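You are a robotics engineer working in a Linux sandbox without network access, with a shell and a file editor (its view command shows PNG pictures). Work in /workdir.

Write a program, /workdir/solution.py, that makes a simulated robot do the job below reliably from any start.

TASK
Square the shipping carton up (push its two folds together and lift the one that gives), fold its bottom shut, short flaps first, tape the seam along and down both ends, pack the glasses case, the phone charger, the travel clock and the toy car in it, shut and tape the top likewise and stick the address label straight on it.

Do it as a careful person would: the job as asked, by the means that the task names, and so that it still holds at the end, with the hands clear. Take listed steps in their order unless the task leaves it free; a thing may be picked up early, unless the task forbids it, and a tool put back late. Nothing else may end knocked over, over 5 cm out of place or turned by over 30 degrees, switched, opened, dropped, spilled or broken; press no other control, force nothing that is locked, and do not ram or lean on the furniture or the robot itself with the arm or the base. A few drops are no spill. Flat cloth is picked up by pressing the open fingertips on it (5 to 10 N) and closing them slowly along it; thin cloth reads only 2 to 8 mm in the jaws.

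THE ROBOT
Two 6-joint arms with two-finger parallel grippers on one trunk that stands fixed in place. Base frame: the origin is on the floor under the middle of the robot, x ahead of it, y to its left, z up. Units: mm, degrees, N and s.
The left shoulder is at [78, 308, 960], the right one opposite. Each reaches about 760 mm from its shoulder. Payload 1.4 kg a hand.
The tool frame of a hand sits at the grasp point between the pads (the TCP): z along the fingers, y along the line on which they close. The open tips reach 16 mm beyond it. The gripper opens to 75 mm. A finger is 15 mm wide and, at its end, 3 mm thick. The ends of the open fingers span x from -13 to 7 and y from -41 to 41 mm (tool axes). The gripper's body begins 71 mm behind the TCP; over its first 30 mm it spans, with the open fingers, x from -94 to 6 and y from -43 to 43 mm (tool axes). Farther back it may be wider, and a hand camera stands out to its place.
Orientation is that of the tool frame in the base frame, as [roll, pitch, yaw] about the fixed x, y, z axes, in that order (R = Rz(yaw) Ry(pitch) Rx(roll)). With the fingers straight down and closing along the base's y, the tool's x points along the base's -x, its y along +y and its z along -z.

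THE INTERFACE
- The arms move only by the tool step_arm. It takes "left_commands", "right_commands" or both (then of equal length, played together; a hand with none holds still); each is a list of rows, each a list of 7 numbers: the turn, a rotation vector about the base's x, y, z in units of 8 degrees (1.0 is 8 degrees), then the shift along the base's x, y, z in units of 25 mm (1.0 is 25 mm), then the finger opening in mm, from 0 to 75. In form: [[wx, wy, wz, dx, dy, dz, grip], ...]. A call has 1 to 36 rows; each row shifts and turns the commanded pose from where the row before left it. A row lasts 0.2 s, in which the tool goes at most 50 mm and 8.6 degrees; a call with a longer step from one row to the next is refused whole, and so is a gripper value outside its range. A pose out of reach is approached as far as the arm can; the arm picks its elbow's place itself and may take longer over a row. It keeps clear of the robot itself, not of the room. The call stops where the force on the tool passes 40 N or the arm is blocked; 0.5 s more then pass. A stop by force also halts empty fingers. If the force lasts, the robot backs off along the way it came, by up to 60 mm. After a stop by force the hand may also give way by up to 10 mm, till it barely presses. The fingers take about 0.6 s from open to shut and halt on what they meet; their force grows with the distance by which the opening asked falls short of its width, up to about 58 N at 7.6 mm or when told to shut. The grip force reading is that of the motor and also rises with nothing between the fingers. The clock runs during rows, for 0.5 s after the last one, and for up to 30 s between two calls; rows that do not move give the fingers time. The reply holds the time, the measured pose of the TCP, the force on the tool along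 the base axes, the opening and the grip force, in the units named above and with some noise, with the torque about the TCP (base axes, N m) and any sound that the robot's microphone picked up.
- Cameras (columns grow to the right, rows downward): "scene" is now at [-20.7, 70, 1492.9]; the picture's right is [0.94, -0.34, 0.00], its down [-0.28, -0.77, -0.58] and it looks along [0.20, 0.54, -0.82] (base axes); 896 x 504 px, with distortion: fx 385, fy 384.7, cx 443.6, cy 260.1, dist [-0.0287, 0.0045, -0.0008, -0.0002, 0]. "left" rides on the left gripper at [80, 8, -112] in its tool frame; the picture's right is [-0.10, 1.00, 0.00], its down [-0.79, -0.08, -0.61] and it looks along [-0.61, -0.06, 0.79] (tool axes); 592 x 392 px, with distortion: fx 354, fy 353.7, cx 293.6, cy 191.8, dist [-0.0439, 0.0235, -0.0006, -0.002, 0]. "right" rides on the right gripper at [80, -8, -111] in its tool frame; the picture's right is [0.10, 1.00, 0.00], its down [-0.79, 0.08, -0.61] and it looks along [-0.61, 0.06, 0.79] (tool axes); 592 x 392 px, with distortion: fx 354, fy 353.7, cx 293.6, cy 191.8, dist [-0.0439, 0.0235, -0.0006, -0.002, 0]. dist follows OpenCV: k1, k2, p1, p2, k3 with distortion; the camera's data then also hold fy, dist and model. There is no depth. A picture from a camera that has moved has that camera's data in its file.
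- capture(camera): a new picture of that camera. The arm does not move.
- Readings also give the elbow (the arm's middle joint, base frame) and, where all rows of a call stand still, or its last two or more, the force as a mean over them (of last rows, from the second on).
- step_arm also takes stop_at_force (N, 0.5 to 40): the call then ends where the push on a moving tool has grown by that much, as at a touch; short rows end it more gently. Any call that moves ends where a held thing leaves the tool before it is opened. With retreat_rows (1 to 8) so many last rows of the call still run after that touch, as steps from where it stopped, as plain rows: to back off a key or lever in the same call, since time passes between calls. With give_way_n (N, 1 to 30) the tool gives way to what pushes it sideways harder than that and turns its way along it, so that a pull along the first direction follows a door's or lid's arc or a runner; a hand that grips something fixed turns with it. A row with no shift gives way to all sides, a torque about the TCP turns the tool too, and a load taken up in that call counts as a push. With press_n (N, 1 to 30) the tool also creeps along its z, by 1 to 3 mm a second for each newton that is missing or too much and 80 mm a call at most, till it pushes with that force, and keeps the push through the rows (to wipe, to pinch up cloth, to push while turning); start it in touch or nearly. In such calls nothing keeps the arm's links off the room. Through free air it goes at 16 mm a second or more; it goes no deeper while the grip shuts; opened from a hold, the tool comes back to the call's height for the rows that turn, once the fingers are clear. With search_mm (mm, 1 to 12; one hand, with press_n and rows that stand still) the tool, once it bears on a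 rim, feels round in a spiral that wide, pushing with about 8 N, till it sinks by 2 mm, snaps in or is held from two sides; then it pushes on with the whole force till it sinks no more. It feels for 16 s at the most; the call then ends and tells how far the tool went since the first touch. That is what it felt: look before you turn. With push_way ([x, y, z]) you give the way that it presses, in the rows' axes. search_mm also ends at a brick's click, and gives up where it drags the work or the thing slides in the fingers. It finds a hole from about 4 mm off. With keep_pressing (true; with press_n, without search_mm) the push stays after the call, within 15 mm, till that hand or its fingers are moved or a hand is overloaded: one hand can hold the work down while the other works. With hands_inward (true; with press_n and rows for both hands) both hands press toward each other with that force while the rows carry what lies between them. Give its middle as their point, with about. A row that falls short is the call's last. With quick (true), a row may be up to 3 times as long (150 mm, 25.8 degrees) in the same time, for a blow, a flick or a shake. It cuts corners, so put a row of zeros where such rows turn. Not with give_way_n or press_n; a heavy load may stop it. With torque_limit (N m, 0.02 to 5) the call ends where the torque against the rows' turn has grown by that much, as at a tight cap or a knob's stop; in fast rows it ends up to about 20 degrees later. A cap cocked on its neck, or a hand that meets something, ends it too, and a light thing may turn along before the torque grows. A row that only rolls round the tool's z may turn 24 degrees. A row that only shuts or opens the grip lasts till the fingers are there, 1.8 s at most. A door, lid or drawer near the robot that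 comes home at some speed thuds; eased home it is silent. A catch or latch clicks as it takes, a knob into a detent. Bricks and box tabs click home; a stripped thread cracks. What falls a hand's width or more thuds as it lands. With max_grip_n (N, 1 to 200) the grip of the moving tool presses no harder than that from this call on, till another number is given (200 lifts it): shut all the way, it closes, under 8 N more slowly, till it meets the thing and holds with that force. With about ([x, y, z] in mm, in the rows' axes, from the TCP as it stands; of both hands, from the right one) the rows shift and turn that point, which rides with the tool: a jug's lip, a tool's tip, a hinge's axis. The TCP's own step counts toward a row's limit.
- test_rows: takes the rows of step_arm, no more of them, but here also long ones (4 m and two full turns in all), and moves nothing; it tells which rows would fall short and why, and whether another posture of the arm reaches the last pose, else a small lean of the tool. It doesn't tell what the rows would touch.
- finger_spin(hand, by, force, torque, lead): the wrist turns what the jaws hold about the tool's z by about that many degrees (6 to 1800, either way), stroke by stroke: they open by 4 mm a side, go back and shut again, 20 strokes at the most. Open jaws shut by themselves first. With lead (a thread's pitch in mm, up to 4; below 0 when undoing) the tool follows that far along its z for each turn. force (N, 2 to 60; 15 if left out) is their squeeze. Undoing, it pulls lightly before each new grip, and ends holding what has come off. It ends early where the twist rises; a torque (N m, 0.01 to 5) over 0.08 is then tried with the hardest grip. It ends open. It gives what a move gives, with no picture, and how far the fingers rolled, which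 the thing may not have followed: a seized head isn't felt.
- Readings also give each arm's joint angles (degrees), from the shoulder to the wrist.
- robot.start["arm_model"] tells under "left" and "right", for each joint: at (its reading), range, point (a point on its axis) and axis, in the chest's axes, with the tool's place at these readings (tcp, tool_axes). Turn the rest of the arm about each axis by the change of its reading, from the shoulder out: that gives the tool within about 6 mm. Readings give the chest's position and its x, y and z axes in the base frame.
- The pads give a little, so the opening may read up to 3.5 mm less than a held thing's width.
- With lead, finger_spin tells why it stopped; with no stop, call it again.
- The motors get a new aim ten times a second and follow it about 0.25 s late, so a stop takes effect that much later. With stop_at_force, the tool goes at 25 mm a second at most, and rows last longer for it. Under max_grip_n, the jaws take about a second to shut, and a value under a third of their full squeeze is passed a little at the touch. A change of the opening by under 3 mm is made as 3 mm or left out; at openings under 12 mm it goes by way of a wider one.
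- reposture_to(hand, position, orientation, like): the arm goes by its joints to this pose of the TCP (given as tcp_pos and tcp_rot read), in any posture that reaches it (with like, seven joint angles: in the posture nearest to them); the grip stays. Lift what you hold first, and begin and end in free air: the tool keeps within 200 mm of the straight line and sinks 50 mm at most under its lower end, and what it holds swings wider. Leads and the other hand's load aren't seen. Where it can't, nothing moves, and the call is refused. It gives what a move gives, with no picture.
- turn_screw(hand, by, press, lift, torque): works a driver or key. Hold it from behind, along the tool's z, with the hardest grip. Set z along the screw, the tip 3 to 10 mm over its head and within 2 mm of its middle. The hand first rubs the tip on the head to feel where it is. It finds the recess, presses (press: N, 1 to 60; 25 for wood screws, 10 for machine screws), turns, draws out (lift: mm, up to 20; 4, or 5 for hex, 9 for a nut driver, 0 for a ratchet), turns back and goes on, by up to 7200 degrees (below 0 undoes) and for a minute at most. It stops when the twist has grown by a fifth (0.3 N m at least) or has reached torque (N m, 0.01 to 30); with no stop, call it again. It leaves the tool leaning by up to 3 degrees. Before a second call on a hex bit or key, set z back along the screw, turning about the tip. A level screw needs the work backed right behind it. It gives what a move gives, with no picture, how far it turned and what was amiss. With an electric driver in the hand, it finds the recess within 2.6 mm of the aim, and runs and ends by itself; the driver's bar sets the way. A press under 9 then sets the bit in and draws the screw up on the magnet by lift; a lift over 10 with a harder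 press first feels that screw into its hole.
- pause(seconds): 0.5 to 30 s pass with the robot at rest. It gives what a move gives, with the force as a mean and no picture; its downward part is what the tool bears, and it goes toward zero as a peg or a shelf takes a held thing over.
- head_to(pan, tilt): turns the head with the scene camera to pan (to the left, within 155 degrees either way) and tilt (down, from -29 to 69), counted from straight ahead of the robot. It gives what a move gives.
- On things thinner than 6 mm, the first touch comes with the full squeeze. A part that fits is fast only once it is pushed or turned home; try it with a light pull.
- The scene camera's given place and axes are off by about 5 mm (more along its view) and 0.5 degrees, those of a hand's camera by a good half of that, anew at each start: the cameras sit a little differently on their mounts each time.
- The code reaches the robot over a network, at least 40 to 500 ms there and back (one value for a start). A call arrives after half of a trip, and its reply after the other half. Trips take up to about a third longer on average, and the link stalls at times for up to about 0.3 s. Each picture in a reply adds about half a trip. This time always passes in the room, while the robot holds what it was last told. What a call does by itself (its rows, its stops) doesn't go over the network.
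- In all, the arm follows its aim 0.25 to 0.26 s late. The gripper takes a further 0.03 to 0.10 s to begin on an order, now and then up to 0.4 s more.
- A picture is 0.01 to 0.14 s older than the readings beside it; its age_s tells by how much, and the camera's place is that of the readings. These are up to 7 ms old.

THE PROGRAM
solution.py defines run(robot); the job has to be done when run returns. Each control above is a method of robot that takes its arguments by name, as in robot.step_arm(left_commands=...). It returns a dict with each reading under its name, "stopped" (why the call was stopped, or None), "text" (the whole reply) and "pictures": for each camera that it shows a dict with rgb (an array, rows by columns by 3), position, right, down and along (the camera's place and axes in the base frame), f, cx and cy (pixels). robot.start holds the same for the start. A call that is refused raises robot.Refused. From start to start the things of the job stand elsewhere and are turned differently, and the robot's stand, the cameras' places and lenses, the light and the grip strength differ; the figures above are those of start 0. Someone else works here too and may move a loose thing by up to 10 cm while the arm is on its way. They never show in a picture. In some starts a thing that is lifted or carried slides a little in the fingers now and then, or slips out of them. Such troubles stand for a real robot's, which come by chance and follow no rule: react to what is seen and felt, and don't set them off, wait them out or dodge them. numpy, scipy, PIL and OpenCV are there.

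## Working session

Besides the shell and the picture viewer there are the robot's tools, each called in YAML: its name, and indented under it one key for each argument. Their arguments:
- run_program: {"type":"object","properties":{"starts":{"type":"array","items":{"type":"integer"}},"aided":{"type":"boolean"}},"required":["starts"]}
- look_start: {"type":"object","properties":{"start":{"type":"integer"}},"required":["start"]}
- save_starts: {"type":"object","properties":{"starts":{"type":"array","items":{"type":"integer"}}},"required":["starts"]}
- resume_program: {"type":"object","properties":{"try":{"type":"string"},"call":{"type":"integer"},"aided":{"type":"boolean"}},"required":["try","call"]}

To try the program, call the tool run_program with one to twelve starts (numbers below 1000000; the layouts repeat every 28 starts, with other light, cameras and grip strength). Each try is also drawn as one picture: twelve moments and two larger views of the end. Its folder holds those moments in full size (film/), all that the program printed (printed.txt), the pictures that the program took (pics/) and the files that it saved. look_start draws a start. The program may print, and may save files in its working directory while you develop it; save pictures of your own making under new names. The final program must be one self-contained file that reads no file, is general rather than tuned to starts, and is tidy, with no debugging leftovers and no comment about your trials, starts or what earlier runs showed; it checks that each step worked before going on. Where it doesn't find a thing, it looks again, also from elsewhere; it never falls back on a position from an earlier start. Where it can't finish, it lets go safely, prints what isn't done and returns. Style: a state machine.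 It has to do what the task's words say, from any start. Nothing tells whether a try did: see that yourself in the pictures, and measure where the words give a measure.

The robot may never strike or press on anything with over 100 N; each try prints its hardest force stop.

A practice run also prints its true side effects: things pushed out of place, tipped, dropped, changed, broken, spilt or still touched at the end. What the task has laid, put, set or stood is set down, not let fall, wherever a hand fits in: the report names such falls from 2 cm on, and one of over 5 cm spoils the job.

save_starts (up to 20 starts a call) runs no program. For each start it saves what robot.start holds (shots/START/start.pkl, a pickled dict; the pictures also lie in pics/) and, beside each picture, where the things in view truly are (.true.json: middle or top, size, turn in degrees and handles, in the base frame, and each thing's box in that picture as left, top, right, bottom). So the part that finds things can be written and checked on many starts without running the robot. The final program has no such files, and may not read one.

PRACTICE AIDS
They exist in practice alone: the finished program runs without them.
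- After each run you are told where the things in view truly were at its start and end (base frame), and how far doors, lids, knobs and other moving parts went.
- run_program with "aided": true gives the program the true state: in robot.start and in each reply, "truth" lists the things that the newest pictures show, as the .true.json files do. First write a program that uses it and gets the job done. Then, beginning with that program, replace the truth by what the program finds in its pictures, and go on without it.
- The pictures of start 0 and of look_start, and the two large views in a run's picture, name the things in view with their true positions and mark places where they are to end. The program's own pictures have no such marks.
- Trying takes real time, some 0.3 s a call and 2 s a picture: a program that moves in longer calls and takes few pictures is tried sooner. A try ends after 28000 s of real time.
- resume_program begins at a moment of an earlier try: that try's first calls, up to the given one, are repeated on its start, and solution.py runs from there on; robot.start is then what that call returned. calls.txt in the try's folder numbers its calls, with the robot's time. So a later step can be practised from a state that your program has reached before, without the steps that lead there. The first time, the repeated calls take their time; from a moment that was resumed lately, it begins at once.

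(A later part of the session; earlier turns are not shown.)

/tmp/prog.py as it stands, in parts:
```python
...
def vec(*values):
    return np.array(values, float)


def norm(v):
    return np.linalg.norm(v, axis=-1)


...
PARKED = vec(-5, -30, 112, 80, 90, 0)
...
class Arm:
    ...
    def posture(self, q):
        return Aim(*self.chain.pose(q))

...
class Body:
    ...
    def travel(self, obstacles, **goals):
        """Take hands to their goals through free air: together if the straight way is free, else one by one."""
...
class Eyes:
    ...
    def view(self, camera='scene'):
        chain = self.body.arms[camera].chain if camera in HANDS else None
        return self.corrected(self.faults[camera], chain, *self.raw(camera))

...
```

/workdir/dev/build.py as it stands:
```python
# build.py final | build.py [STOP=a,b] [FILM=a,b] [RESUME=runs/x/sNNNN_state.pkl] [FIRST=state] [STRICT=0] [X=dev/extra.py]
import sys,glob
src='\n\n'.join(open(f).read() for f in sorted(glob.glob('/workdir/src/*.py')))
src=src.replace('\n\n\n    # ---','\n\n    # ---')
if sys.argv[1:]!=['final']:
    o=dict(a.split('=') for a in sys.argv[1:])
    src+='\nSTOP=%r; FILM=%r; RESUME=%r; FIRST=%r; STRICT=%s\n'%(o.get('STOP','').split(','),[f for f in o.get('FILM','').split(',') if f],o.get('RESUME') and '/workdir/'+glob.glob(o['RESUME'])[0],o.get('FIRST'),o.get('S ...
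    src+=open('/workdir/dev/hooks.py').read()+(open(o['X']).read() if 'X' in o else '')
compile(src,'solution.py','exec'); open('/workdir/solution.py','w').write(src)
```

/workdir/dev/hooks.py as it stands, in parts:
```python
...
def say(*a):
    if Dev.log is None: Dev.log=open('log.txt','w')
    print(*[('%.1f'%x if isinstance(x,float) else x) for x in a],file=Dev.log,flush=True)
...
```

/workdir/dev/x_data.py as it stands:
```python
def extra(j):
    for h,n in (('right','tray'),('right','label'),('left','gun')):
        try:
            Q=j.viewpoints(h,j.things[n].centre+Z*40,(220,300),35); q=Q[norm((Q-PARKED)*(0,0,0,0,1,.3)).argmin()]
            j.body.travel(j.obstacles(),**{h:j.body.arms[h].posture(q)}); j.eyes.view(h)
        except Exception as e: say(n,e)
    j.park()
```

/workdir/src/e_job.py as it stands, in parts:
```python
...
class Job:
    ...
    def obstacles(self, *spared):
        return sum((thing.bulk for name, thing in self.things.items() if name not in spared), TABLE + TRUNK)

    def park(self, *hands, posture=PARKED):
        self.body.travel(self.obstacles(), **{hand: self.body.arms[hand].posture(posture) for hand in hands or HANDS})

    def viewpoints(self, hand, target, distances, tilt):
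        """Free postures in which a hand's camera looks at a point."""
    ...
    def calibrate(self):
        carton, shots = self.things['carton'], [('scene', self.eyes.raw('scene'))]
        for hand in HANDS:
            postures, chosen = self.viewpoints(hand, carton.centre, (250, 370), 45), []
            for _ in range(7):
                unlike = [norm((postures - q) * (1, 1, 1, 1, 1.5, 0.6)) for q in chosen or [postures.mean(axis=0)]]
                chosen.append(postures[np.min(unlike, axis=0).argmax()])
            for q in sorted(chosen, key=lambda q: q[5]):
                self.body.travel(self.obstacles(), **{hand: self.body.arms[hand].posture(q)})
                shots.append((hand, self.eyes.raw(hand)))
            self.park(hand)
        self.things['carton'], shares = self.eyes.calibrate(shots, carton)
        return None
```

```bash
cd /workdir && python3 dev/build.py X=dev/x_data.py && time python3 dev/mock.py 27 && for f in dev/e18.py dev/e22.py dev/e23.py dev/e31.py dev/e33.py dev/e36.py dev/e39.py dev/e40.py dev/e42.py dev/e48.py dev/gunlib.py dev/k6.py dev/k10.py; do echo "#### $f"; cat $f; done
```

```text
mock ok
#### dev/e18.py
import sys; sys.path.insert(0,'/workdir/dev')
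from xlib import *
def run(robot):
    b=B(robot)
    C=vec(448,25,740); u=rot(Z,-88)@X; v=rot(Z,-88)@Y
    RL,RR=side(v,28,-u),side(-u,25,-v)
    oL=(0,0,16); oR=(0,-38,16)
    pl=C+u*15-v*142; pr=C+u*275-v*25
    b.go(left=[(tip(pl+Z*150,RL,oL),RL,0),(tip(pl+Z*20,RL,oL),RL)],right=[(tip(pr+Z*150,RR,oR),RR,75),(tip(pr+Z*20,RR,oR),RR)],quiet=True)
    fine(b,left=(tip(pl+Z*20,RL,oL),RL),right=(tip(pr+Z*20,RR,oR),RR))
    z={}
    for h in HANDS:
        touch(b,h,-Z,50,f=4); z[h]=b.pos(h)[2]
    PL=b.pos('left')+Z*6; PR=b.pos('right')+Z*2
    fine(b,left=(PL,RL),right=(PR,RR))
    b.cap('left')
    for k in range(3):
        PL=PL+v*7; b.go(left=[(b.cmd['left'][0]+v*7,)],quiet=True); fine(b,left=(PL,RL)); b.cap('left')
    b.carton()
    b.go(left=[loaded('left',PL-Z*3,RL,-Z*12,oL)],step=5,turn=2,tag='pin')
    b.cap('left'); b.carton()
    p0=PR-u*13
    for th in (0,5,15,30,45):
        t=np.radians(th)
        b.go(right=[loaded('right',p0+Z*150*np.sin(t)-u*150*(1-np.cos(t)),RR,-u*4+Z*(2 if th else 0),oR)],step=5,tag='lift %d'%th)
        b.carton(); b.cap('left')
#### dev/e22.py
import sys; sys.path.insert(0,'/workdir/dev')
from ylib import *
def run(robot):
    b=D(robot)
    C=vec(448,25,740); u=rot(Z,-88)@X; v=rot(Z,-88)@Y
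    RR=side(-u,25,-v); oR=vec(0,-38,16)
    def pin(C,u,v,a,deep):
        RL=side(v,a,-u); L=Aim(C+u*15-v*142,RL,TIP)
        b.reach(left=[L.by(Z*15,grip=0)])
        P=b.feel('left',-Z,15); b.say('table',P)
        L=Aim(vec(*L.point[:2],P[2]+6),RL,TIP)
        b.reach(left=L); L=L.by(v*deep); b.reach(left=L,step=5,tag='in')
        b.move(left=L.by(-Z*3,push=-Z*13+v*2),tag='pin'); b.cap('left')
    R=Aim(C+u*275-v*30,RR,oR)
    b.move(left=Aim(C-v*142+Z*150,side(v,28,-u),TIP,grip=0),right=R.by(Z*150,grip=75))
    b.reach(right=R.by(Z*15)); P=b.feel('right',-Z,15); b.say('table',P)
    R=Aim(vec(*R.point[:2],P[2]+2),RR,oR); b.move(right=R.by(Z*3)); pin(C,u,v,28,20); b.reach(right=R)
    def at(th,f=1):
        t=np.radians(th); return R.by(-u*15+Z*150*np.sin(t)-u*150*(1-np.cos(t)),push=f*(-u*4*max(0.3,np.cos(t))+Z*1*np.cos(t)))
    b.move(right=at(0),step=5,tag='push')
    b.move(right=[at(5),at(15),at(22)],step=6,tag='lift'); b.carton(); b.cap('left')
    b.move(right=[at(12,.7),at(5,.3),at(2,0).by(u*20)],step=4,tag='lower'); b.carton(); b.cap('left')
    b.move(left=b.left.aim.by(Z*5-v*5,push=NONE),tag='unpin'); b.carton()
    pin(C,u,v,48,34); b.carton()
    b.reach(right=R); b.move(right=at(0),step=5,tag='push')
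    now=0
    for top in (60,90,110,130):
        for th in list(range(now+20,top,20))+[top]:
            b.move(right=[at(th-10),at(th)],step=8,tag='lift %d'%th)
        T=b.carton(); b.cap('left')
        if T.get('C left wall',{'now':40})['now']<30: return
        now=max(5,top-85)
        b.move(right=[at(th,0).by(u*5) for th in range(top,now-1,-5)],step=10,tag='back')
        b.carton(); robot.pause(seconds=3); b.carton()
#### dev/e23.py
import sys; sys.path.insert(0,'/workdir/dev')
from ylib import *
def run(robot):
    b=D(robot,'022_start27')
    C=vec(474,29,743); u=rot(Z,-92)@X; v=rot(Z,-92)@Y
    RR=side(-u,25,-v); oR=vec(0,-38,16)
    def at(th,f=1):
        t=np.radians(th); return Aim(C+u*110-v*25+Z*(150*np.sin(t)-14)+u*(150*np.cos(t)-4*np.cos(t)+max(0,th-60)*0.25),RR,oR,push=f*(-u*2.5+Z*1*np.cos(t)))
    b.move(right=[at(90,0).by(Z*20),at(16,0).by(u*25+Z*60),at(16,0).by(u*25)]); b.move(right=at(16),step=5,tag='push')
    now=16
    for top in (90,110,130,150):
        for th in list(range(now+20,top,20))+[top]:
            b.move(right=[at(th-10),at(th)],step=8,tag='lift %d'%th)
        T=b.carton(); b.cap('right')
        if T.get('C left wall',{'now':70})['now']<60: return
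        now=max(5,top-70)
        b.move(right=[at(th,0).by(u*(top-th)*0.4) for th in range(top,now-1,-5)],step=10,tag='back')
        b.carton(); robot.pause(seconds=3); T=b.carton(); now=int(b.T['C left wall']['now'])
        b.move(right=[at(now,0).by(u*20),at(now)],step=10)
#### dev/e31.py
import sys; sys.path.insert(0,'/workdir/dev')
from gunlib import *
def run(robot):
    b=D(robot,'023_start27')
    b.move(right=[b.right.aim.by(-Y*60,push=NONE),b.right.aim.by(-Y*250+Z*20,push=NONE)])
    L=b.left.aim.by(Z*8,push=NONE)
    b.move(left=[L,Aim(vec(300,6,770),side(X,22,Y),TIP),Aim(vec(280,6,800),side(X,5,Y),TIP),Aim(vec(280,30,940),side(X,10,Y),TIP,grip=40)],tag='out')
    T=b.carton(); C=vec(*T['C']['centre'][:2],740); u=rot(Z,T['C']['yaw'])@X; v=cross(Z,u)
    def A(pitch,dv,dz,**k): return Aim(C+v*dv+Z*dz,rot(u,-pitch)@axes(rot(Z,-25)@v,-u),**k)
    b.move(left=swing('left',b.left.q,A(15,-120,260)),tag='swung')
    b.reach(left=[A(15,-155,230),A(15,-155,168)],tag='before'); b.cap('left')
    b.reach(left=A(15,-107,155),tag='in'); b.move(left=A(15,-107,155,grip=0),rest=2,tag='pinch'); b.carton()
    for a in ((30,-100,195),(45,-90,230),(75,-70,295),(80,-20,280),(80,10,255),(80,40,234)):
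        b.move(left=A(*a),step=10,turn=4,tag=str(a)); b.carton()
    b.move(left=b.left.aim.by(grip=40),rest=2); b.move(left=[A(65,25,280),A(60,-80,300)]); b.carton()
#### dev/e33.py
import sys; sys.path.insert(0,'/workdir/dev')
from gunlib import *
def run(robot):
    b=D(robot,'023_start27')
    b.move(right=[b.right.aim.by(-Y*60,push=NONE),b.right.aim.by(-Y*250+Z*20,push=NONE)])
    L=b.left.aim.by(Z*8,push=NONE)
    b.move(left=L); b.left.forget(); b.move(left=[Aim(vec(300,6,770),side(X,22,Y),TIP),Aim(vec(280,6,800),side(X,5,Y),TIP),Aim(vec(280,30,940),side(X,10,Y),TIP,grip=40)],tag='out')
    T=b.carton(); C=vec(*T['C']['centre'][:2],740); u=rot(Z,T['C']['yaw'])@X; v=cross(Z,u)
    def A(pitch,dv,dz,**k): return Aim(C+v*dv+Z*dz,rot(u,-pitch)@axes(rot(Z,-25)@v,-u),**k)
    b.move(left=swing('left',b.left.q,A(15,-120,260)),tag='swung')
    b.reach(left=[A(15,-155,230),A(15,-155,168)],tag='before'); b.cap('left')
    b.reach(left=A(15,-107,155),tag='in'); b.move(left=A(15,-107,155,grip=0),rest=2,tag='pinch'); b.carton()
    for a in ((30,-100,195),(45,-90,230),(75,-70,295),(80,-20,280),(80,10,255),(80,40,234)):
        b.move(left=A(*a),step=10,turn=4,tag=str(a)); b.carton()
    b.move(left=b.left.aim.by(grip=40),rest=2); b.move(left=[A(65,25,280),A(60,-80,300)]); b.carton()
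#### dev/e36.py
import sys; sys.path.insert(0,'/workdir/dev')
from gunlib import *
def run(robot):
    b=D(robot,'035_start27')
    def F(name,d,R,along=0):
        t=b.T['C %s bottom flap'%name]; H=vec(*t['pivot'])+Y*along
        def at(ph,rho=58,off=6,f=0): 
            a=np.radians(ph); n=Z*np.sin(a)-d*np.cos(a); return Aim(H+rho*(Z*np.cos(a)+d*np.sin(a))+off*n,R,TIP,-n*f,grip=0)
        return at
    b.carton()
    L,R=F('left',-Y,axes(X*.25-Y*.1-Z,-X)),F('right',Y,axes(Y*.7+X*.25-Z,-X))
    b.reach(left=[b.left.aim.by(Y*25),L(0,off=25)],right=[R(0,off=40),R(0,-25,25),R(0,-25,0)],tag='ready'); b.carton()
    for ps in ((0,15,30),(45,60,75,90),(105,120,135),(150,),(165,),(180,)):
        b.move(left=[L(p,f=3.5) for p in ps],right=R(0,-25,0,f=4*max(0,np.cos(np.radians(ps[-1])))) if ps[-1]<100 else None,step=8,tag='fold %d'%ps[-1]); b.carton(None)
        if ps[-1]==90:
            b.move(right=[R(0,-25,20),R(0,30,10),R(0,30,-5),R(0,2,-5).by(push=-Z*8)])
    b.move(left=[L(p,off=10) for p in range(165,-1,-15)],step=12); b.move(right=R(0,60,30)); b.carton()
#### dev/e39.py
import sys; sys.path.insert(0,'/workdir/dev')
from gunlib import *
def F(H,d,R):
    def at(ph,rho=62,off=6,f=0): 
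        a=np.radians(ph); n=Z*np.sin(a)-d*np.cos(a); return Aim(H+rho*(Z*np.cos(a)+d*np.sin(a))+off*n,R,TIP,-n*f,grip=0)
    return at
u=rot(Z,-76)@X; v=cross(Z,u)
L,R=F(vec(546,67,917)-u*10,-v,axes(v*.2+u*.9-Z,-v)),F(vec(395,37,917)+u*15,v,axes(-u*.6+v*.3-Z,-v))
def run(robot):
    b=D(robot,'036_start27')
    H=vec(497,-56,913); S=axes(-Z+v*.38,-v)
    def J(d,z,w): return Aim(H-u*(d-w/2)+Z*z,S,TIP,grip=w)
    b.reach(right=[J(-10,40,75),J(48,35,75)],tag='over')
    for a in ((48,0,75),(42,-25,60),(32,-42,40),(27,-44,30)):
        b.move(right=J(*a).by(push=-Z*4),step=6,rest=1,tag=str(a)); b.carton(None if a[1] else 'scene')
    b.move(right=[J(42,-25,60),J(48,30,75),J(-30,60,0)]); T=b.carton()
    u2=rot(Z,T['C']['yaw'])@X; v2=cross(Z,u2)
    L,R=F(vec(*T['C back bottom flap']['pivot'])-u2*5,-v2,axes(v*.2+u*.9-Z,-v)),F(vec(*T['C front bottom flap']['pivot'])+u2*5,v2,axes(-u*.7+v*.3-Z,-v))
    b.reach(left=[L(0,90,-40).by(-u*150),L(0,70,25).by(-u*150),L(0,62,25)],right=[R(0,90,-40).by(u*150),R(0,70,60).by(u*150),R(0,62,30)],tag='ready'); b.carton()
    for ps in ((0,),(15,),(30,),(45,),(60,),(75,),(90,)):
        b.move(left=[L(p,f=5) for p in ps],right=[R(p,f=5) for p in ps],step=8,tag='fold %d'%ps[-1]); b.carton('scene' if ps[0] in(30,90) else None)
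    b.move(left=[L(p,off=10) for p in range(90,14,-15)],right=[R(p,off=10) for p in range(90,14,-15)],step=12); b.carton()
if __name__=='__main__':
  from shape import *
  for a,c in ((L(0,90,-40).by(-u*150),R(0,90,-40).by(u*150)),(L(0,70,25).by(-u*150),R(0,70,60).by(u*150)),(L(0,62,25),R(0,62,30)),(L(45),R(45)),(L(90),R(90))):
    print(margin('left',a.tcp,a.R),margin('right',c.tcp,c.R),gap_between(arm_balls('left',a.tcp,a.R,0),arm_balls('right',c.tcp,c.R,0)))
#### dev/e40.py
import sys; sys.path.insert(0,'/workdir/dev')
from gunlib import *
def F(H,d,R):
    def at(ph,rho=60,off=6,f=0): 
        a=np.radians(ph); n=Z*np.sin(a)-d*np.cos(a); return Aim(H+rho*(Z*np.cos(a)+d*np.sin(a))+off*n,R,TIP,-n*f,grip=0)
    return at
def run(robot):
    b=D(robot,'039_start27'); T=b.carton()
    u=rot(Z,T['C']['yaw'])@X; v=cross(Z,u)
    L,R=F(vec(*T['C back bottom flap']['pivot']),-v,axes(v*.2+u*.9-Z,-v)),F(vec(*T['C front bottom flap']['pivot'])-u*8,v,axes(-u*.8+v*.3-Z,-v))
    b.reach(left=[L(0,90,-40).by(-u*150),L(0,70,25).by(-u*150),L(0,58,25)],right=[R(0,90,-40).by(u*150),R(0,70,60).by(u*150),R(0,60,30)],tolerance=3)
    for p,f in ((0,4),(15,6),(30,8),(35,10),(45,8),(60,7),(75,7),(88,7)):
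        b.move(left=L(p,f=f),right=R(p,f=f),step=8,tag='fold %d'%p); b.carton(None)
    b.move(left=[L(p,off=10) for p in range(90,14,-15)],right=[R(p,off=10) for p in range(90,14,-15)],step=12)
    b.move(left=L(0,70,25).by(-u*200),right=R(0,70,25).by(u*200)); b.carton()
    g=Gun(0); G=vec(549,262,769); g.take(b,G,-29)
    G=vec(560,420,769)-rot(Z,-70)@g.g
    A=g.lying(G,-70); b.reach(left=[A.by(Z*60),A.by(Z*12)],tolerance=3); b.left.load=(0,NONE); b.move(left=A,step=4,tag='down'); b.move(left=A.by(grip=60),rest=2); b.move(left=A.by(Z*100))
    tape(b,'left'); g=Gun(20,-1)
    b.move(left=swing('left',b.left.q,g.lying(G,-70).by(Z*110))); g.take(b,G,-70); tape(b,'left','scene')
#### dev/e42.py
import sys; sys.path.insert(0,'/workdir/dev')
from gunlib import *
g=Gun(20,-1); C=vec(463,35,919); tr=rot(Z,112)@X
P=lambda s,dz,be=45,f=NONE:g.at(C+tr*s+Z*dz,be,tr,push=f)
d=rot(Z,80)@X
H=lambda dz,w,f=0:Aim(C-tr*70+Z*dz,side(d,55,-d),TIP,-Z*f,grip=w)
def run(robot):
    b=D(robot,'040_start27')
    b.reach(right=swing('right',b.right.q,H(80,75))+[H(55,75)],tolerance=2)
    b.move(right=[H(30,70,6),H(15,50,12),H(3,40,17)],step=5,tag='hold'); b.carton()
    b.move(left=b.left.aim.by(Z*80-X*100))
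    b.reach(left=swing('left',b.left.q,P(150,100),16)+[P(0,60),P(0,25)],tag='above'); tape(b,'right')
    b.move(left=P(0,12,f=-Z*10),step=4,rest=3,tag='press'); tape(b,'right'); b.carton()
    for s in (40,90):
        b.move(left=P(s,12,f=-Z*10+tr*2),step=5,tag='roll'); tape(b,'right'); b.carton()
if __name__=='__main__':
    for A in (P(150,100),P(0,60),P(0,12),P(124,12),P(124,-50)): print(margin('left',A.tcp,A.R))
    for A in (H(80,75),H(0,75)): print(margin('right',A.tcp,A.R))
#### dev/e48.py
import sys; sys.path.insert(0,'/workdir/dev')
from gunlib import *
g=Gun(20,-1); C=vec(472,28,919); tr=rot(Z,108)@X
P=lambda s,dz,be=45,f=NONE:g.at(C+tr*s+Z*dz-X*10,be,tr,push=f)
G=vec(520,400,769)-rot(Z,-60)@g.g; g2=Gun(0,1,-115); u=rot(Z,-15)@X; O=vec(470,330,740)
def arc(a,lean,slide=0,dz=0):
    t=np.radians(a); w=29*np.sign(90-a)
    return Aim(O+u*(slide-270*np.cos(t))+Z*(270*np.sin(t)+w*np.cos(t)+dz),side(u,lean,-u))
def run(robot):
    b=D(robot,'047_start27')
    def st(A,tag,pic=None,step=6,**k):
        b.move(left=A,step=step,turn=4,tag=tag,**k); pic and b.cap(pic); T=b.seen; b.say('     gun',*[T.get('red tape gun',{}).get(k) for k in('centre','foot_top_z','yaw','tilt')])
    b.move(right=b.right.aim.by(Z*50,push=NONE),step=8); b.move(right=b.right.aim.by(-Y*200))
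    b.move(left=[P(120,50),P(-90,50,30),P(-90,20,30)],step=15)
    st(P(-90,12,30,-Z*4),'touch'); st(P(-90,12,30,-Z*6),'touch','scene'); st(P(30,12,30,-Z*6+tr),'roll','scene'); b.carton(None)
    for be in (20,10,0): st(P(30,12,be,-Z*6),'tilt %d'%be)
    for z in (30,60,90,130): st(P(30+z,50,20),'up %d'%z)
    b.move(left=[P(250,130,30)]+swing('left',ik('left',P(250,130,30).tcp,P(250,130,30).R),g.lying(G,-60).by(Z*90))); b.carton()
    A=g.lying(G,-60); b.reach(left=A.by(Z*12),tolerance=3); b.left.load=(0,NONE); b.move(left=A,step=4); b.move(left=A.by(grip=60),rest=2); b.move(left=A.by(Z*80))
    b.move(left=swing('left',b.left.q,g2.lying(G,-60).by(Z*70))); b.reach(left=g2.lying(G,-60)); b.move(left=b.left.aim.by(grip=0),rest=3,max_grip_n=60)
    b.left.load=(3,NONE); st([g2.lying(G,-60).by(Z*10),Aim(vec(380,400,779),rot(Z,25)@b.left.R),arc(2,0,150)],'drag','scene')
    b.move(left=b.left.aim.by(grip=0),rest=3,max_grip_n=18)
    for a in ((30,0,120),(60,15,50),(85,30,0),(110,35,-20),(140,30,-80),(165,25,-140),(180,20,-160)):
        st(arc(*a),str(a),'scene',step=10)
    b.left.load=(0,NONE); b.move(left=b.left.aim.by(grip=60),rest=2); st(b.left.aim.by(Z*50),'free','scene')
if __name__=='__main__':
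    for A in [P(-90,50,30),P(30,12,0),P(160,50,20),P(250,130,30),g.lying(G,-60).by(Z*90),g2.lying(G,-60).by(Z*70)]+[arc(*a) for a in((2,0,150),(30,0,120),(60,15,50),(85,30,0),(110,35,-20),(140,30,-80),(165,25,-140),(180,20,-160))]+[arc(180,20,-160,50)]: print(round(margin('left',A.tcp,A.R)),end=' ')
#### dev/gunlib.py
from ylib import *
class Gun:
    """gun frame u,v,w; roller at (143,-52)"""
    def __init__(s,t,sg=1,GU=-70):
        a=np.radians(t); s.T=axes(vec(np.sin(a),0,-np.cos(a)),-sg*X)   # tool axes in gun frame
        s.g=vec(GU,-17,0); s.roller=s.T.T@(vec(143,-52,0)-s.g); s.cog=s.T.T@(vec(25,-2,0)-s.g)
    def lying(s,G,yaw): 
        F=rot(Z,yaw); return Aim(G+F@s.g,F@s.T)
    def at(s,P,beta,tr,n=Z,push=NONE):
        b=np.radians(beta); u=-(n*np.cos(b)+tr*np.sin(b)); v=-(tr*np.cos(b)-n*np.sin(b))
        return Aim(np.array(P,float),np.c_[u,v,np.cross(u,v)]@s.T,s.roller,np.array(push,float))
    def take(s,b,G,yaw,h='left'):
        A=s.lying(G,yaw); back=-A.R[:,2]
        b.reach(**{h:[A.by(back*60+Z*90,grip=60),A.by(back*50)]}); b.reach(**{h:A})
        b.move(**{h:A.by(grip=0)},rest=3,tag='grip'); b.arms[h].load=(5.4,s.cog)
        b.move(**{h:A.by(Z*80)},step=10,tag='lift')
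def tape(b,*cams):
    for c in cams:
        b.cap(c)
        for t in b.seen.values():
            if 'tape' in t['name']: b.say('    ',c,{k:v for k,v in t.items() if k not in('box','size','handles') or 'gun' not in t['name']})
def swing(h,qa,A,n=10):
    qb=ik(h,A.tcp,A.R); return [Aim(*fk(h,qa+(qb-qa)*s)[4:]) for s in np.linspace(1/n,1,n)]+[A]
#### dev/k6.py
from vk import *
from gunlib import *
from shape import *
GB=np.array([(35+30*np.cos(a),8+30*np.sin(a),0,30) for a in np.arange(6)*np.pi/3]+[(143,-52,w,13) for w in(-16,0,16)]+[(125,-30,w,14) for w in(-16,16)]+[(100,-25,0,26)]+[(u,-17,0,17) for u in range(-140,-20,25)],float)
def gunballs(g,A):
    F=A.R@g.T.T; B=GB.copy(); B[:,:3]=A.tcp+(GB[:,:3]-g.g)@F.T; return B
def best(h,C,tau,t,sg,top):
    o='right' if h=='left' else 'left'
    g=Gun(t,sg); tr=rot(Z,tau)@X
    P=lambda s,dz,be=45:g.at(C+tr*s+Z*(top+dz),be,tr)
    S1=[P(-124,-45),P(-124,12),P(-70,12)]; S2=[P(40,12),P(124,12),P(124,-50)]
    m=min(margin(h,A.tcp,A.R) for A in S1+S2)
    if m<8: return None
    box=Block(C+Z*(top-60),rot(Z,tau),vec(112,77,58))
    out=[round(m)]
    for S,ss in ((S1,(30,50,70)),(S2,(-80,-60))):
        B=np.vstack([np.vstack([arm_balls(h,A.tcp,A.R,22),gunballs(g,A)]) for A in S]); bb=(-99,)
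        if PLATE.gap(B)<10: return None
        for s in ss:
          for az in (-150,-135,-120,-60,-45,-30,0,30,45,60,120,135,150,180):
            for le in (30,45,60):
              d=rot(Z,tau+az)@X
              for sx in (1,-1):
                R=side(d,le,-d*sx); A=Aim(C+tr*s+Z*top,R,TIP); mg=margin(o,A.tcp,R)
                if mg<8: continue
                H=arm_balls(o,A.tcp,R,75)
                if box.gap(H[14:])<5 or PLATE.gap(H)<12: continue
                bb=max(bb,(round(gap_between(H,B)),s,az,le,sx,round(mg)))
        out.append(bb)
    return out
if __name__=='__main__':
  for h,sg,taus in (('left',-1,(0,15,30,45,60,90)),('right',-1,(135,165,195))):
    for tau in taus:
      for t in (-30,-15,0,15):
        for C in (vec(480,0,0),vec(420,80,0),vec(540,100,0)):
          r=[best(h,C,tau,t,sg,top) for top in (919,848)]
          if all(r): print(h[0],tau,t,C[:2],r[0],r[1])
#### dev/k10.py
from k6 import *
import itertools
GB2=np.vstack([GB,[(u,v,-26,6) for u,v in((-30,-45),(-30,-10),(0,-47),(40,-50),(80,-50),(115,-52))]])
def gb(g,A):
    F=A.R@g.T.T; B=GB2.copy(); B[:,:3]=A.tcp+(GB2[:,:3]-g.g)@F.T; return B
def holders(C,tau,top):
    tr=rot(Z,tau)@X; box=Block(C+Z*(top-60),rot(Z,tau),vec(112,77,58)); out=[]
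    for s,az,le,sx in itertools.product((60,90),(-160,-145,-130),(55,70),(1,)):
        d=rot(Z,tau+az)@X; R=side(d,le,-d*sx); A=Aim(C+tr*s+Z*top,R,TIP)
        if min(margin('right',A.tcp,R),margin('right',A.tcp+Z*60,R))<8: continue
        H=arm_balls('right',A.tcp,R,60)
        if box.gap(H[14:])>5 and PLATE.gap(H)>12: out.append((H,s,az,le,sx))
    return out
for x in (400,470,540):
 for y in (-120,-40,40,120,200):
  C=vec(x,y,0); out=[]
  for sg,taus in((1,range(115,180,6)),(-1,range(80,130,8))):
   res=[]
   for tau in taus:
      tr=rot(Z,tau)@X; HS={top:holders(C,tau,top) for top in (919,848)}
      for t,b1 in itertools.product((36,44,52) if sg>0 else (30,38,46),(25,35,45)):
        g=Gun(t,sg,-55); r=[]
        for top in (919,848):
            P=lambda s,dz,be:g.at(C+tr*s+Z*(top+dz),be,tr)
            S1=[P(-124,-40,b1),P(-124,22,b1),P(-80,12,b1)]; S2=[P(124,12,55),P(124,-45,55),P(130,-45,33)]
            m=min(margin('left',A.tcp,A.R) for A in S1+S2)
            if m<3 or not HS[top]: break
            B=np.vstack([np.vstack([arm_balls('left',A.tcp,A.R,22),gb(g,A)]) for A in S1])
            r.append((round(m),)+max((round(gap_between(h[0],B)),)+h[1:4] for h in HS[top]))
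        else: res.append((min(min(x[:2]) for x in r),tau,t,b1,r))
   out.append(max(res) if res else None)
  print(x,y,*out)
real	0m5.623s
user	0m6.509s
sys	0m0.196s
```

run_program:
  starts: [27,13]
  aided: true

```text
start 27: the program ran to its end; ended at 129 s after 43 calls; force stops 0; side effects: none; picture: runs/051_start27/film.png
truly, at the start (base frame, mm): shipping carton middle [448.0, 25.0, 742.0], turned -88.0 degrees; glasses case middle [306.0, -433.0, 762.0], turned 170.0 degrees; shipping carton inside top [404.0, 24.0, 818.0], turned -88.0 degrees; phone charger middle [401.0, -361.0, 758.0], turned 164.0 degrees; travel clock middle [328.0, -342.0, 772.0], turned 173.0 degrees; toy car middle [252.0, -325.0, 763.0], turned 171.0 degrees; address label middle [514.0, -417.0, 815.0], turned -96.0 degrees; lost property tray middle [316.0, -388.0, 747.0], turned 168.0 degrees; shipping carton left bottom flap middle [362.0, 58.0, 748.0], turned to 0.0 degrees (shut 90.0, open 0.0); shipping carton front bottom flap middle [359.0, 22.0, 742.0], turned to 0.0 degrees (shut 90.0, open 0.0); shipping carton back bottom flap middle [364.0, -127.0, 751.0], turned to 0.0 degrees (shut 90.0, open 0.0); shipping carton right bottom flap middle [369.0, -162.0, 744.0], turned to -0.0 degrees (shut 90.0, open 0.0); shipping carton left wall middle [447.0, 60.0, 748.0], turned to 2.0 degrees (shut 90.0, open 0.0); shipping carton right wall middle [453.0, -160.0, 744.0], turned to 2.0 degrees (shut 90.0, open 0.0); label feeder middle [540.0, -420.0, 777.0], turned -96.0 degrees; shipping carton back wall middle [452.0, -125.0, 751.0], turned to 178.0 degrees (shut 90.0, open 0.0)
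truly, at the end (base frame, mm): glasses case middle [306.0, -433.0, 762.0], turned 170.0 degrees; shipping carton inside top [404.0, 24.0, 818.0], turned -88.0 degrees; phone charger middle [401.0, -361.0, 758.0], turned 164.0 degrees; travel clock middle [328.0, -342.0, 772.0], turned 173.0 degrees; toy car middle [252.0, -325.0, 763.0], turned 171.0 degrees; address label middle [514.0, -417.0, 815.0], turned -96.0 degrees; lost property tray middle [316.0, -388.0, 747.0], turned 168.0 degrees; shipping carton right bottom flap middle [369.0, -162.0, 744.0], turned to -0.0 degrees (shut 90.0, open 0.0); shipping carton back bottom flap middle [364.0, -127.0, 751.0], turned to 0.0 degrees (shut 90.0, open 0.0); shipping carton right wall middle [453.0, -160.0, 744.0], turned to 2.0 degrees (shut 90.0, open 0.0); shipping carton left bottom flap middle [362.0, 58.0, 748.0], turned to 0.0 degrees (shut 90.0, open 0.0); shipping carton back wall middle [452.0, -125.0, 751.0], turned to 178.0 degrees (shut 90.0, open 0.0); label feeder middle [540.0, -420.0, 777.0], turned -96.0 degrees; shipping carton front bottom flap middle [359.0, 22.0, 742.0], turned to 0.0 degrees (shut 90.0, open 0.0)
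truly, parts that move: shipping carton left bottom flap turns from 90 (shut) to 0 (open) degrees: 0 at the start, 0 to 0 on the way, 0 at the end; shipping carton front bottom flap turns from 90 (shut) to 0 (open) degrees: 0 at the start, 0 to 0 on the way, 0 at the end; shipping carton back bottom flap turns from 90 (shut) to 0 (open) degrees: 0 at the start, 0 to 0 on the way, 0 at the end; shipping carton right bottom flap turns from 90 (shut) to 0 (open) degrees: -0 at the start, -0 to -0 on the way, -0 at the end; shipping carton left wall turns from 90 (shut) to 0 (open) degrees: 2 at the start, 2 to 2 on the way, 2 at the end; shipping carton right wall turns from 90 (shut) to 0 (open) degrees: 2 at the start, 2 to 2 on the way, 2 at the end; shipping carton back wall turns from 90 (shut) to 0 (open) degrees: 178 at the start, 178 to 178 on the way, 178 at the end; shipping carton back top flap turns from 90 (shut) to 0 (open) degrees: 0 at the start, 0 to 0 on the way, 0 at the end

start 13: the program ran to its end; ended at 127 s after 43 calls; force stops 0; side effects: none; picture: runs/051_start13/film.png
truly, at the start (base frame, mm): glasses case middle [209.0, -406.0, 762.0], turned 87.0 degrees; shipping carton inside top [389.0, 117.0, 818.0], turned -126.0 degrees; phone charger middle [293.0, -491.0, 758.0], turned 81.0 degrees; travel clock middle [303.0, -416.0, 772.0], turned 90.0 degrees; toy car middle [309.0, -338.0, 763.0], turned 88.0 degrees; address label middle [490.0, -402.0, 815.0], turned -94.0 degrees; shipping carton back bottom flap middle [265.0, 22.0, 751.0], turned to 0.0 degrees (shut 90.0, open 0.0); shipping carton back wall middle [337.0, -30.0, 751.0], turned to 178.0 degrees (shut 90.0, open 0.0); lost property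 tray middle [255.0, -410.0, 747.0], turned 85.0 degrees; shipping carton front bottom flap middle [354.0, 143.0, 742.0], turned to 0.0 degrees (shut 90.0, open 0.0); shipping carton left bottom flap middle [378.0, 170.0, 748.0], turned to 0.0 degrees (shut 90.0, open 0.0); shipping carton back top flap middle [409.0, -82.0, 751.0], turned to 0.0 degrees (shut 90.0, open 0.0); shipping carton left wall middle [446.0, 119.0, 748.0], turned to 2.0 degrees (shut 90.0, open 0.0); shipping carton right top flap middle [385.0, -108.0, 744.0], turned to -0.0 degrees (shut 90.0, open 0.0); shipping carton front top flap middle [497.0, 39.0, 742.0], turned to 0.0 degrees (shut 90.0, open 0.0); shipping carton left top flap middle [515.0, 69.0, 748.0], turned to 0.0 degrees (shut 90.0, open 0.0)
truly, at the end (base frame, mm): shipping carton middle [426.0, 91.0, 742.0], turned -126.0 degrees; glasses case middle [209.0, -406.0, 762.0], turned 87.0 degrees; shipping carton inside top [389.0, 117.0, 818.0], turned -126.0 degrees; phone charger middle [293.0, -491.0, 758.0], turned 81.0 degrees; travel clock middle [303.0, -416.0, 772.0], turned 90.0 degrees; toy car middle [309.0, -338.0, 763.0], turned 88.0 degrees; address label middle [490.0, -402.0, 815.0], turned -94.0 degrees; lost property tray middle [255.0, -410.0, 747.0], turned 85.0 degrees; shipping carton left bottom flap middle [378.0, 170.0, 748.0], turned to 0.0 degrees (shut 90.0, open 0.0); shipping carton front bottom flap middle [354.0, 143.0, 742.0], turned to 0.0 degrees (shut 90.0, open 0.0); shipping carton right top flap middle [385.0, -108.0, 744.0], turned to -0.0 degrees (shut 90.0, open 0.0); shipping carton right wall middle [316.0, -59.0, 744.0], turned to 2.0 degrees (shut 90.0, open 0.0); shipping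 carton back bottom flap middle [265.0, 22.0, 751.0], turned to 0.0 degrees (shut 90.0, open 0.0); label feeder middle [516.0, -404.0, 777.0], turned -94.0 degrees; shipping carton back top flap middle [409.0, -82.0, 751.0], turned to 0.0 degrees (shut 90.0, open 0.0); shipping carton left wall middle [446.0, 119.0, 748.0], turned to 2.0 degrees (shut 90.0, open 0.0)
truly, parts that move: shipping carton back bottom flap turns from 90 (shut) to 0 (open) degrees: 0 at the start, 0 to 0 on the way, 0 at the end; shipping carton back wall turns from 90 (shut) to 0 (open) degrees: 178 at the start, 178 to 178 on the way, 178 at the end; shipping carton front bottom flap turns from 90 (shut) to 0 (open) degrees: 0 at the start, 0 to 0 on the way, 0 at the end; shipping carton left bottom flap turns from 90 (shut) to 0 (open) degrees: 0 at the start, 0 to 0 on the way, 0 at the end; shipping carton back top flap turns from 90 (shut) to 0 (open) degrees: 0 at the start, 0 to 0 on the way, 0 at the end; shipping carton left wall turns from 90 (shut) to 0 (open) degrees: 2 at the start, 2 to 2 on the way, 2 at the end; shipping carton right top flap turns from 90 (shut) to 0 (open) degrees: -0 at the start, -0 to -0 on the way, -0 at the end; shipping carton front top flap turns from 90 (shut) to 0 (open) degrees: 0 at the start, 0 to 0 on the way, 0 at the end
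```

View /workdir/runs/051_start27/film.png

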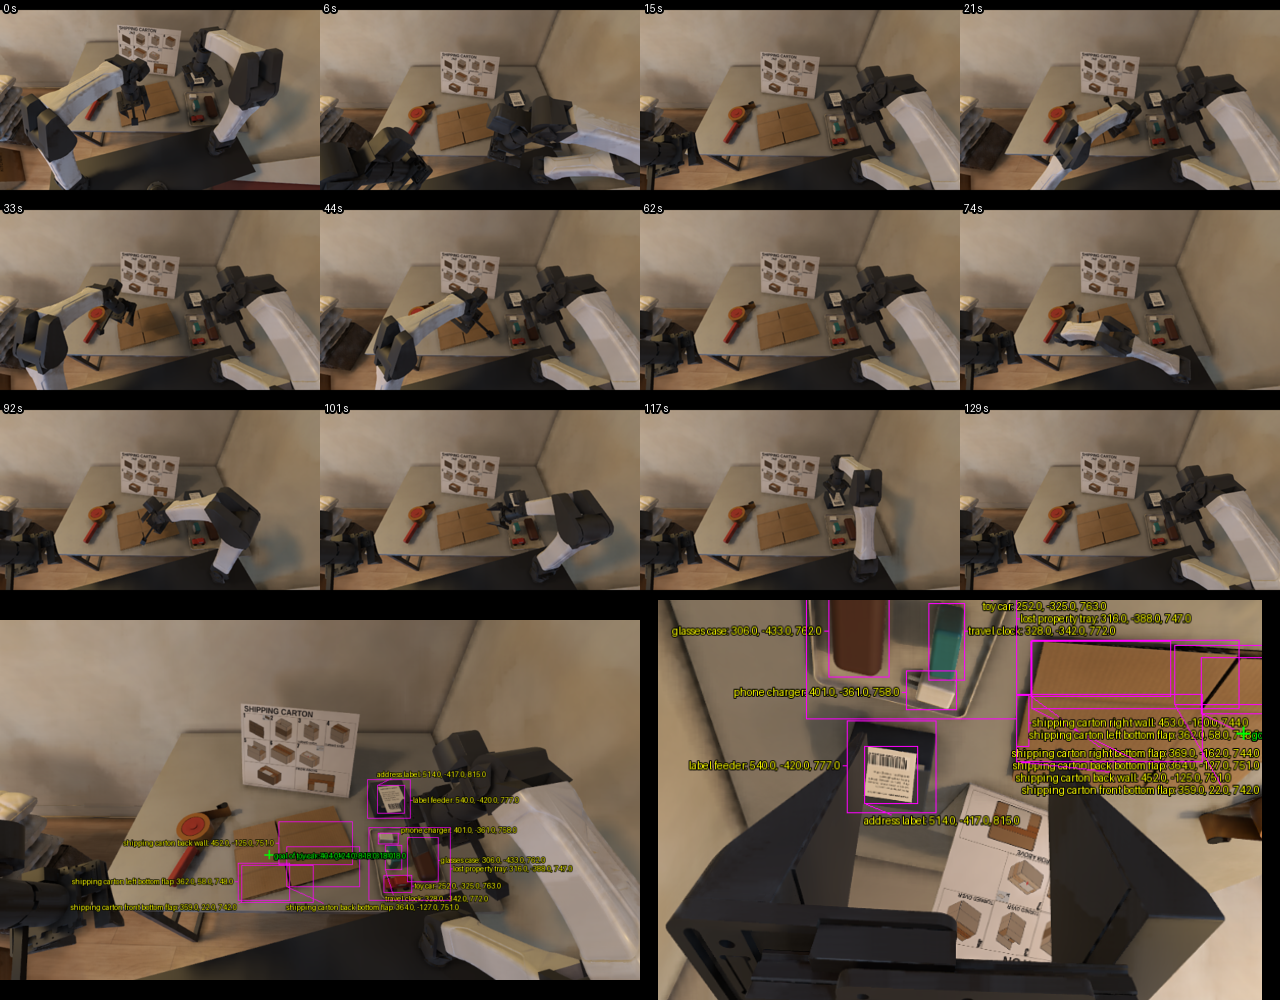

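```bash
cd /workdir; ls runs/051_start27 runs/051_start27/pics; cat runs/051_start27/log.txt runs/051_start13/log.txt; cat runs/051_start27/calls.txt | head -50
```

```text
runs/051_start27:
calls.txt
film
film.png
log.txt
pics
printed.txt
s0000_look_round.pkl
s0005_calibrate.pkl
s0036_end.pkl
shots.pkl
solution.py

runs/051_start27/pics:
000_left.json
000_left.png
000_right.json
000_right.png
000_scene.json
000_scene.png
004_scene.json
004_scene.png
006_scene.json
006_scene.png
007_scene.json
007_scene.png
010_left.json
010_left.png
013_left.json
013_left.png
016_left.json
016_left.png
019_left.json
019_left.png
021_left.json
021_left.png
025_left.json
025_left.png
027_left.json
027_left.png
032_right.json
032_right.png
035_right.json
035_right.png
037_right.json
037_right.png
040_right.json
040_right.png
043_right.json
043_right.png
045_right.json
045_right.png
048_right.json
048_right.png
052_right.json
052_right.png
055_right.json
055_right.png
058_left.json
058_left.png
== look_round 0 t 0 cpu 0.2
== calibrate 5 t 10.6 cpu 3.9
== stop end 36 108.6
== look_round 0 t 0 cpu 0.2
== calibrate 5 t 13.5 cpu 3.9
== stop end 36 106.2
1 1.2 s head_to
2 5.6 s step_arm
3 5.8 s capture
4 10.6 s step_arm
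5 10.8 s capture
6 14.6 s capture
7 21.1 s step_arm
8 21.4 s capture
9 27.3 s step_arm
10 27.5 s capture
11 33.2 s step_arm
12 33.4 s capture
13 39.3 s step_arm
14 39.5 s capture
15 44.2 s step_arm
16 44.5 s capture
17 50.4 s step_arm
18 50.6 s capture
19 54.9 s step_arm
20 55.1 s capture
21 62.0 s step_arm
22 68.4 s step_arm
23 68.6 s capture
24 74.2 s step_arm
25 74.5 s capture
26 79.0 s step_arm
27 79.2 s capture
28 84.0 s step_arm
29 84.2 s capture
30 92.0 s step_arm
31 92.3 s capture
32 96.2 s step_arm
33 96.4 s capture
34 101.1 s step_arm
35 101.3 s capture
36 108.6 s step_arm
37 112.9 s step_arm
38 113.1 s capture
39 116.7 s step_arm
40 117.0 s capture
41 122.9 s step_arm
42 123.2 s capture
43 129.1 s step_arm
```

```bash
cd /workdir && sed -i 's/for _ in range(7):/for _ in range(10):/' src/e_job.py && cat > dev/x_data.py <<'EOF'
def extra(j):
    for h,n in (('right','tray'),('right','label'),('left','gun')):
        try:
            Q=j.viewpoints(h,j.things[n].centre+Z*40,(220,300),35); q=Q[norm((Q-PARKED)*(0,0,0,0,1,.3)).argmin()]
            j.body.travel(j.obstacles(),**{h:j.body.arms[h].posture(q)}); j.eyes.view(h)
        except Exception as e: say(n,e)
    j.park(posture=vec(-5,-50,60,0,90,0)); j.robot.head_to(pan=100,tilt=-20)
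EOF
python3 dev/build.py X=dev/x_data.py && python3 dev/mock.py 27
```

```text
mock ok
```

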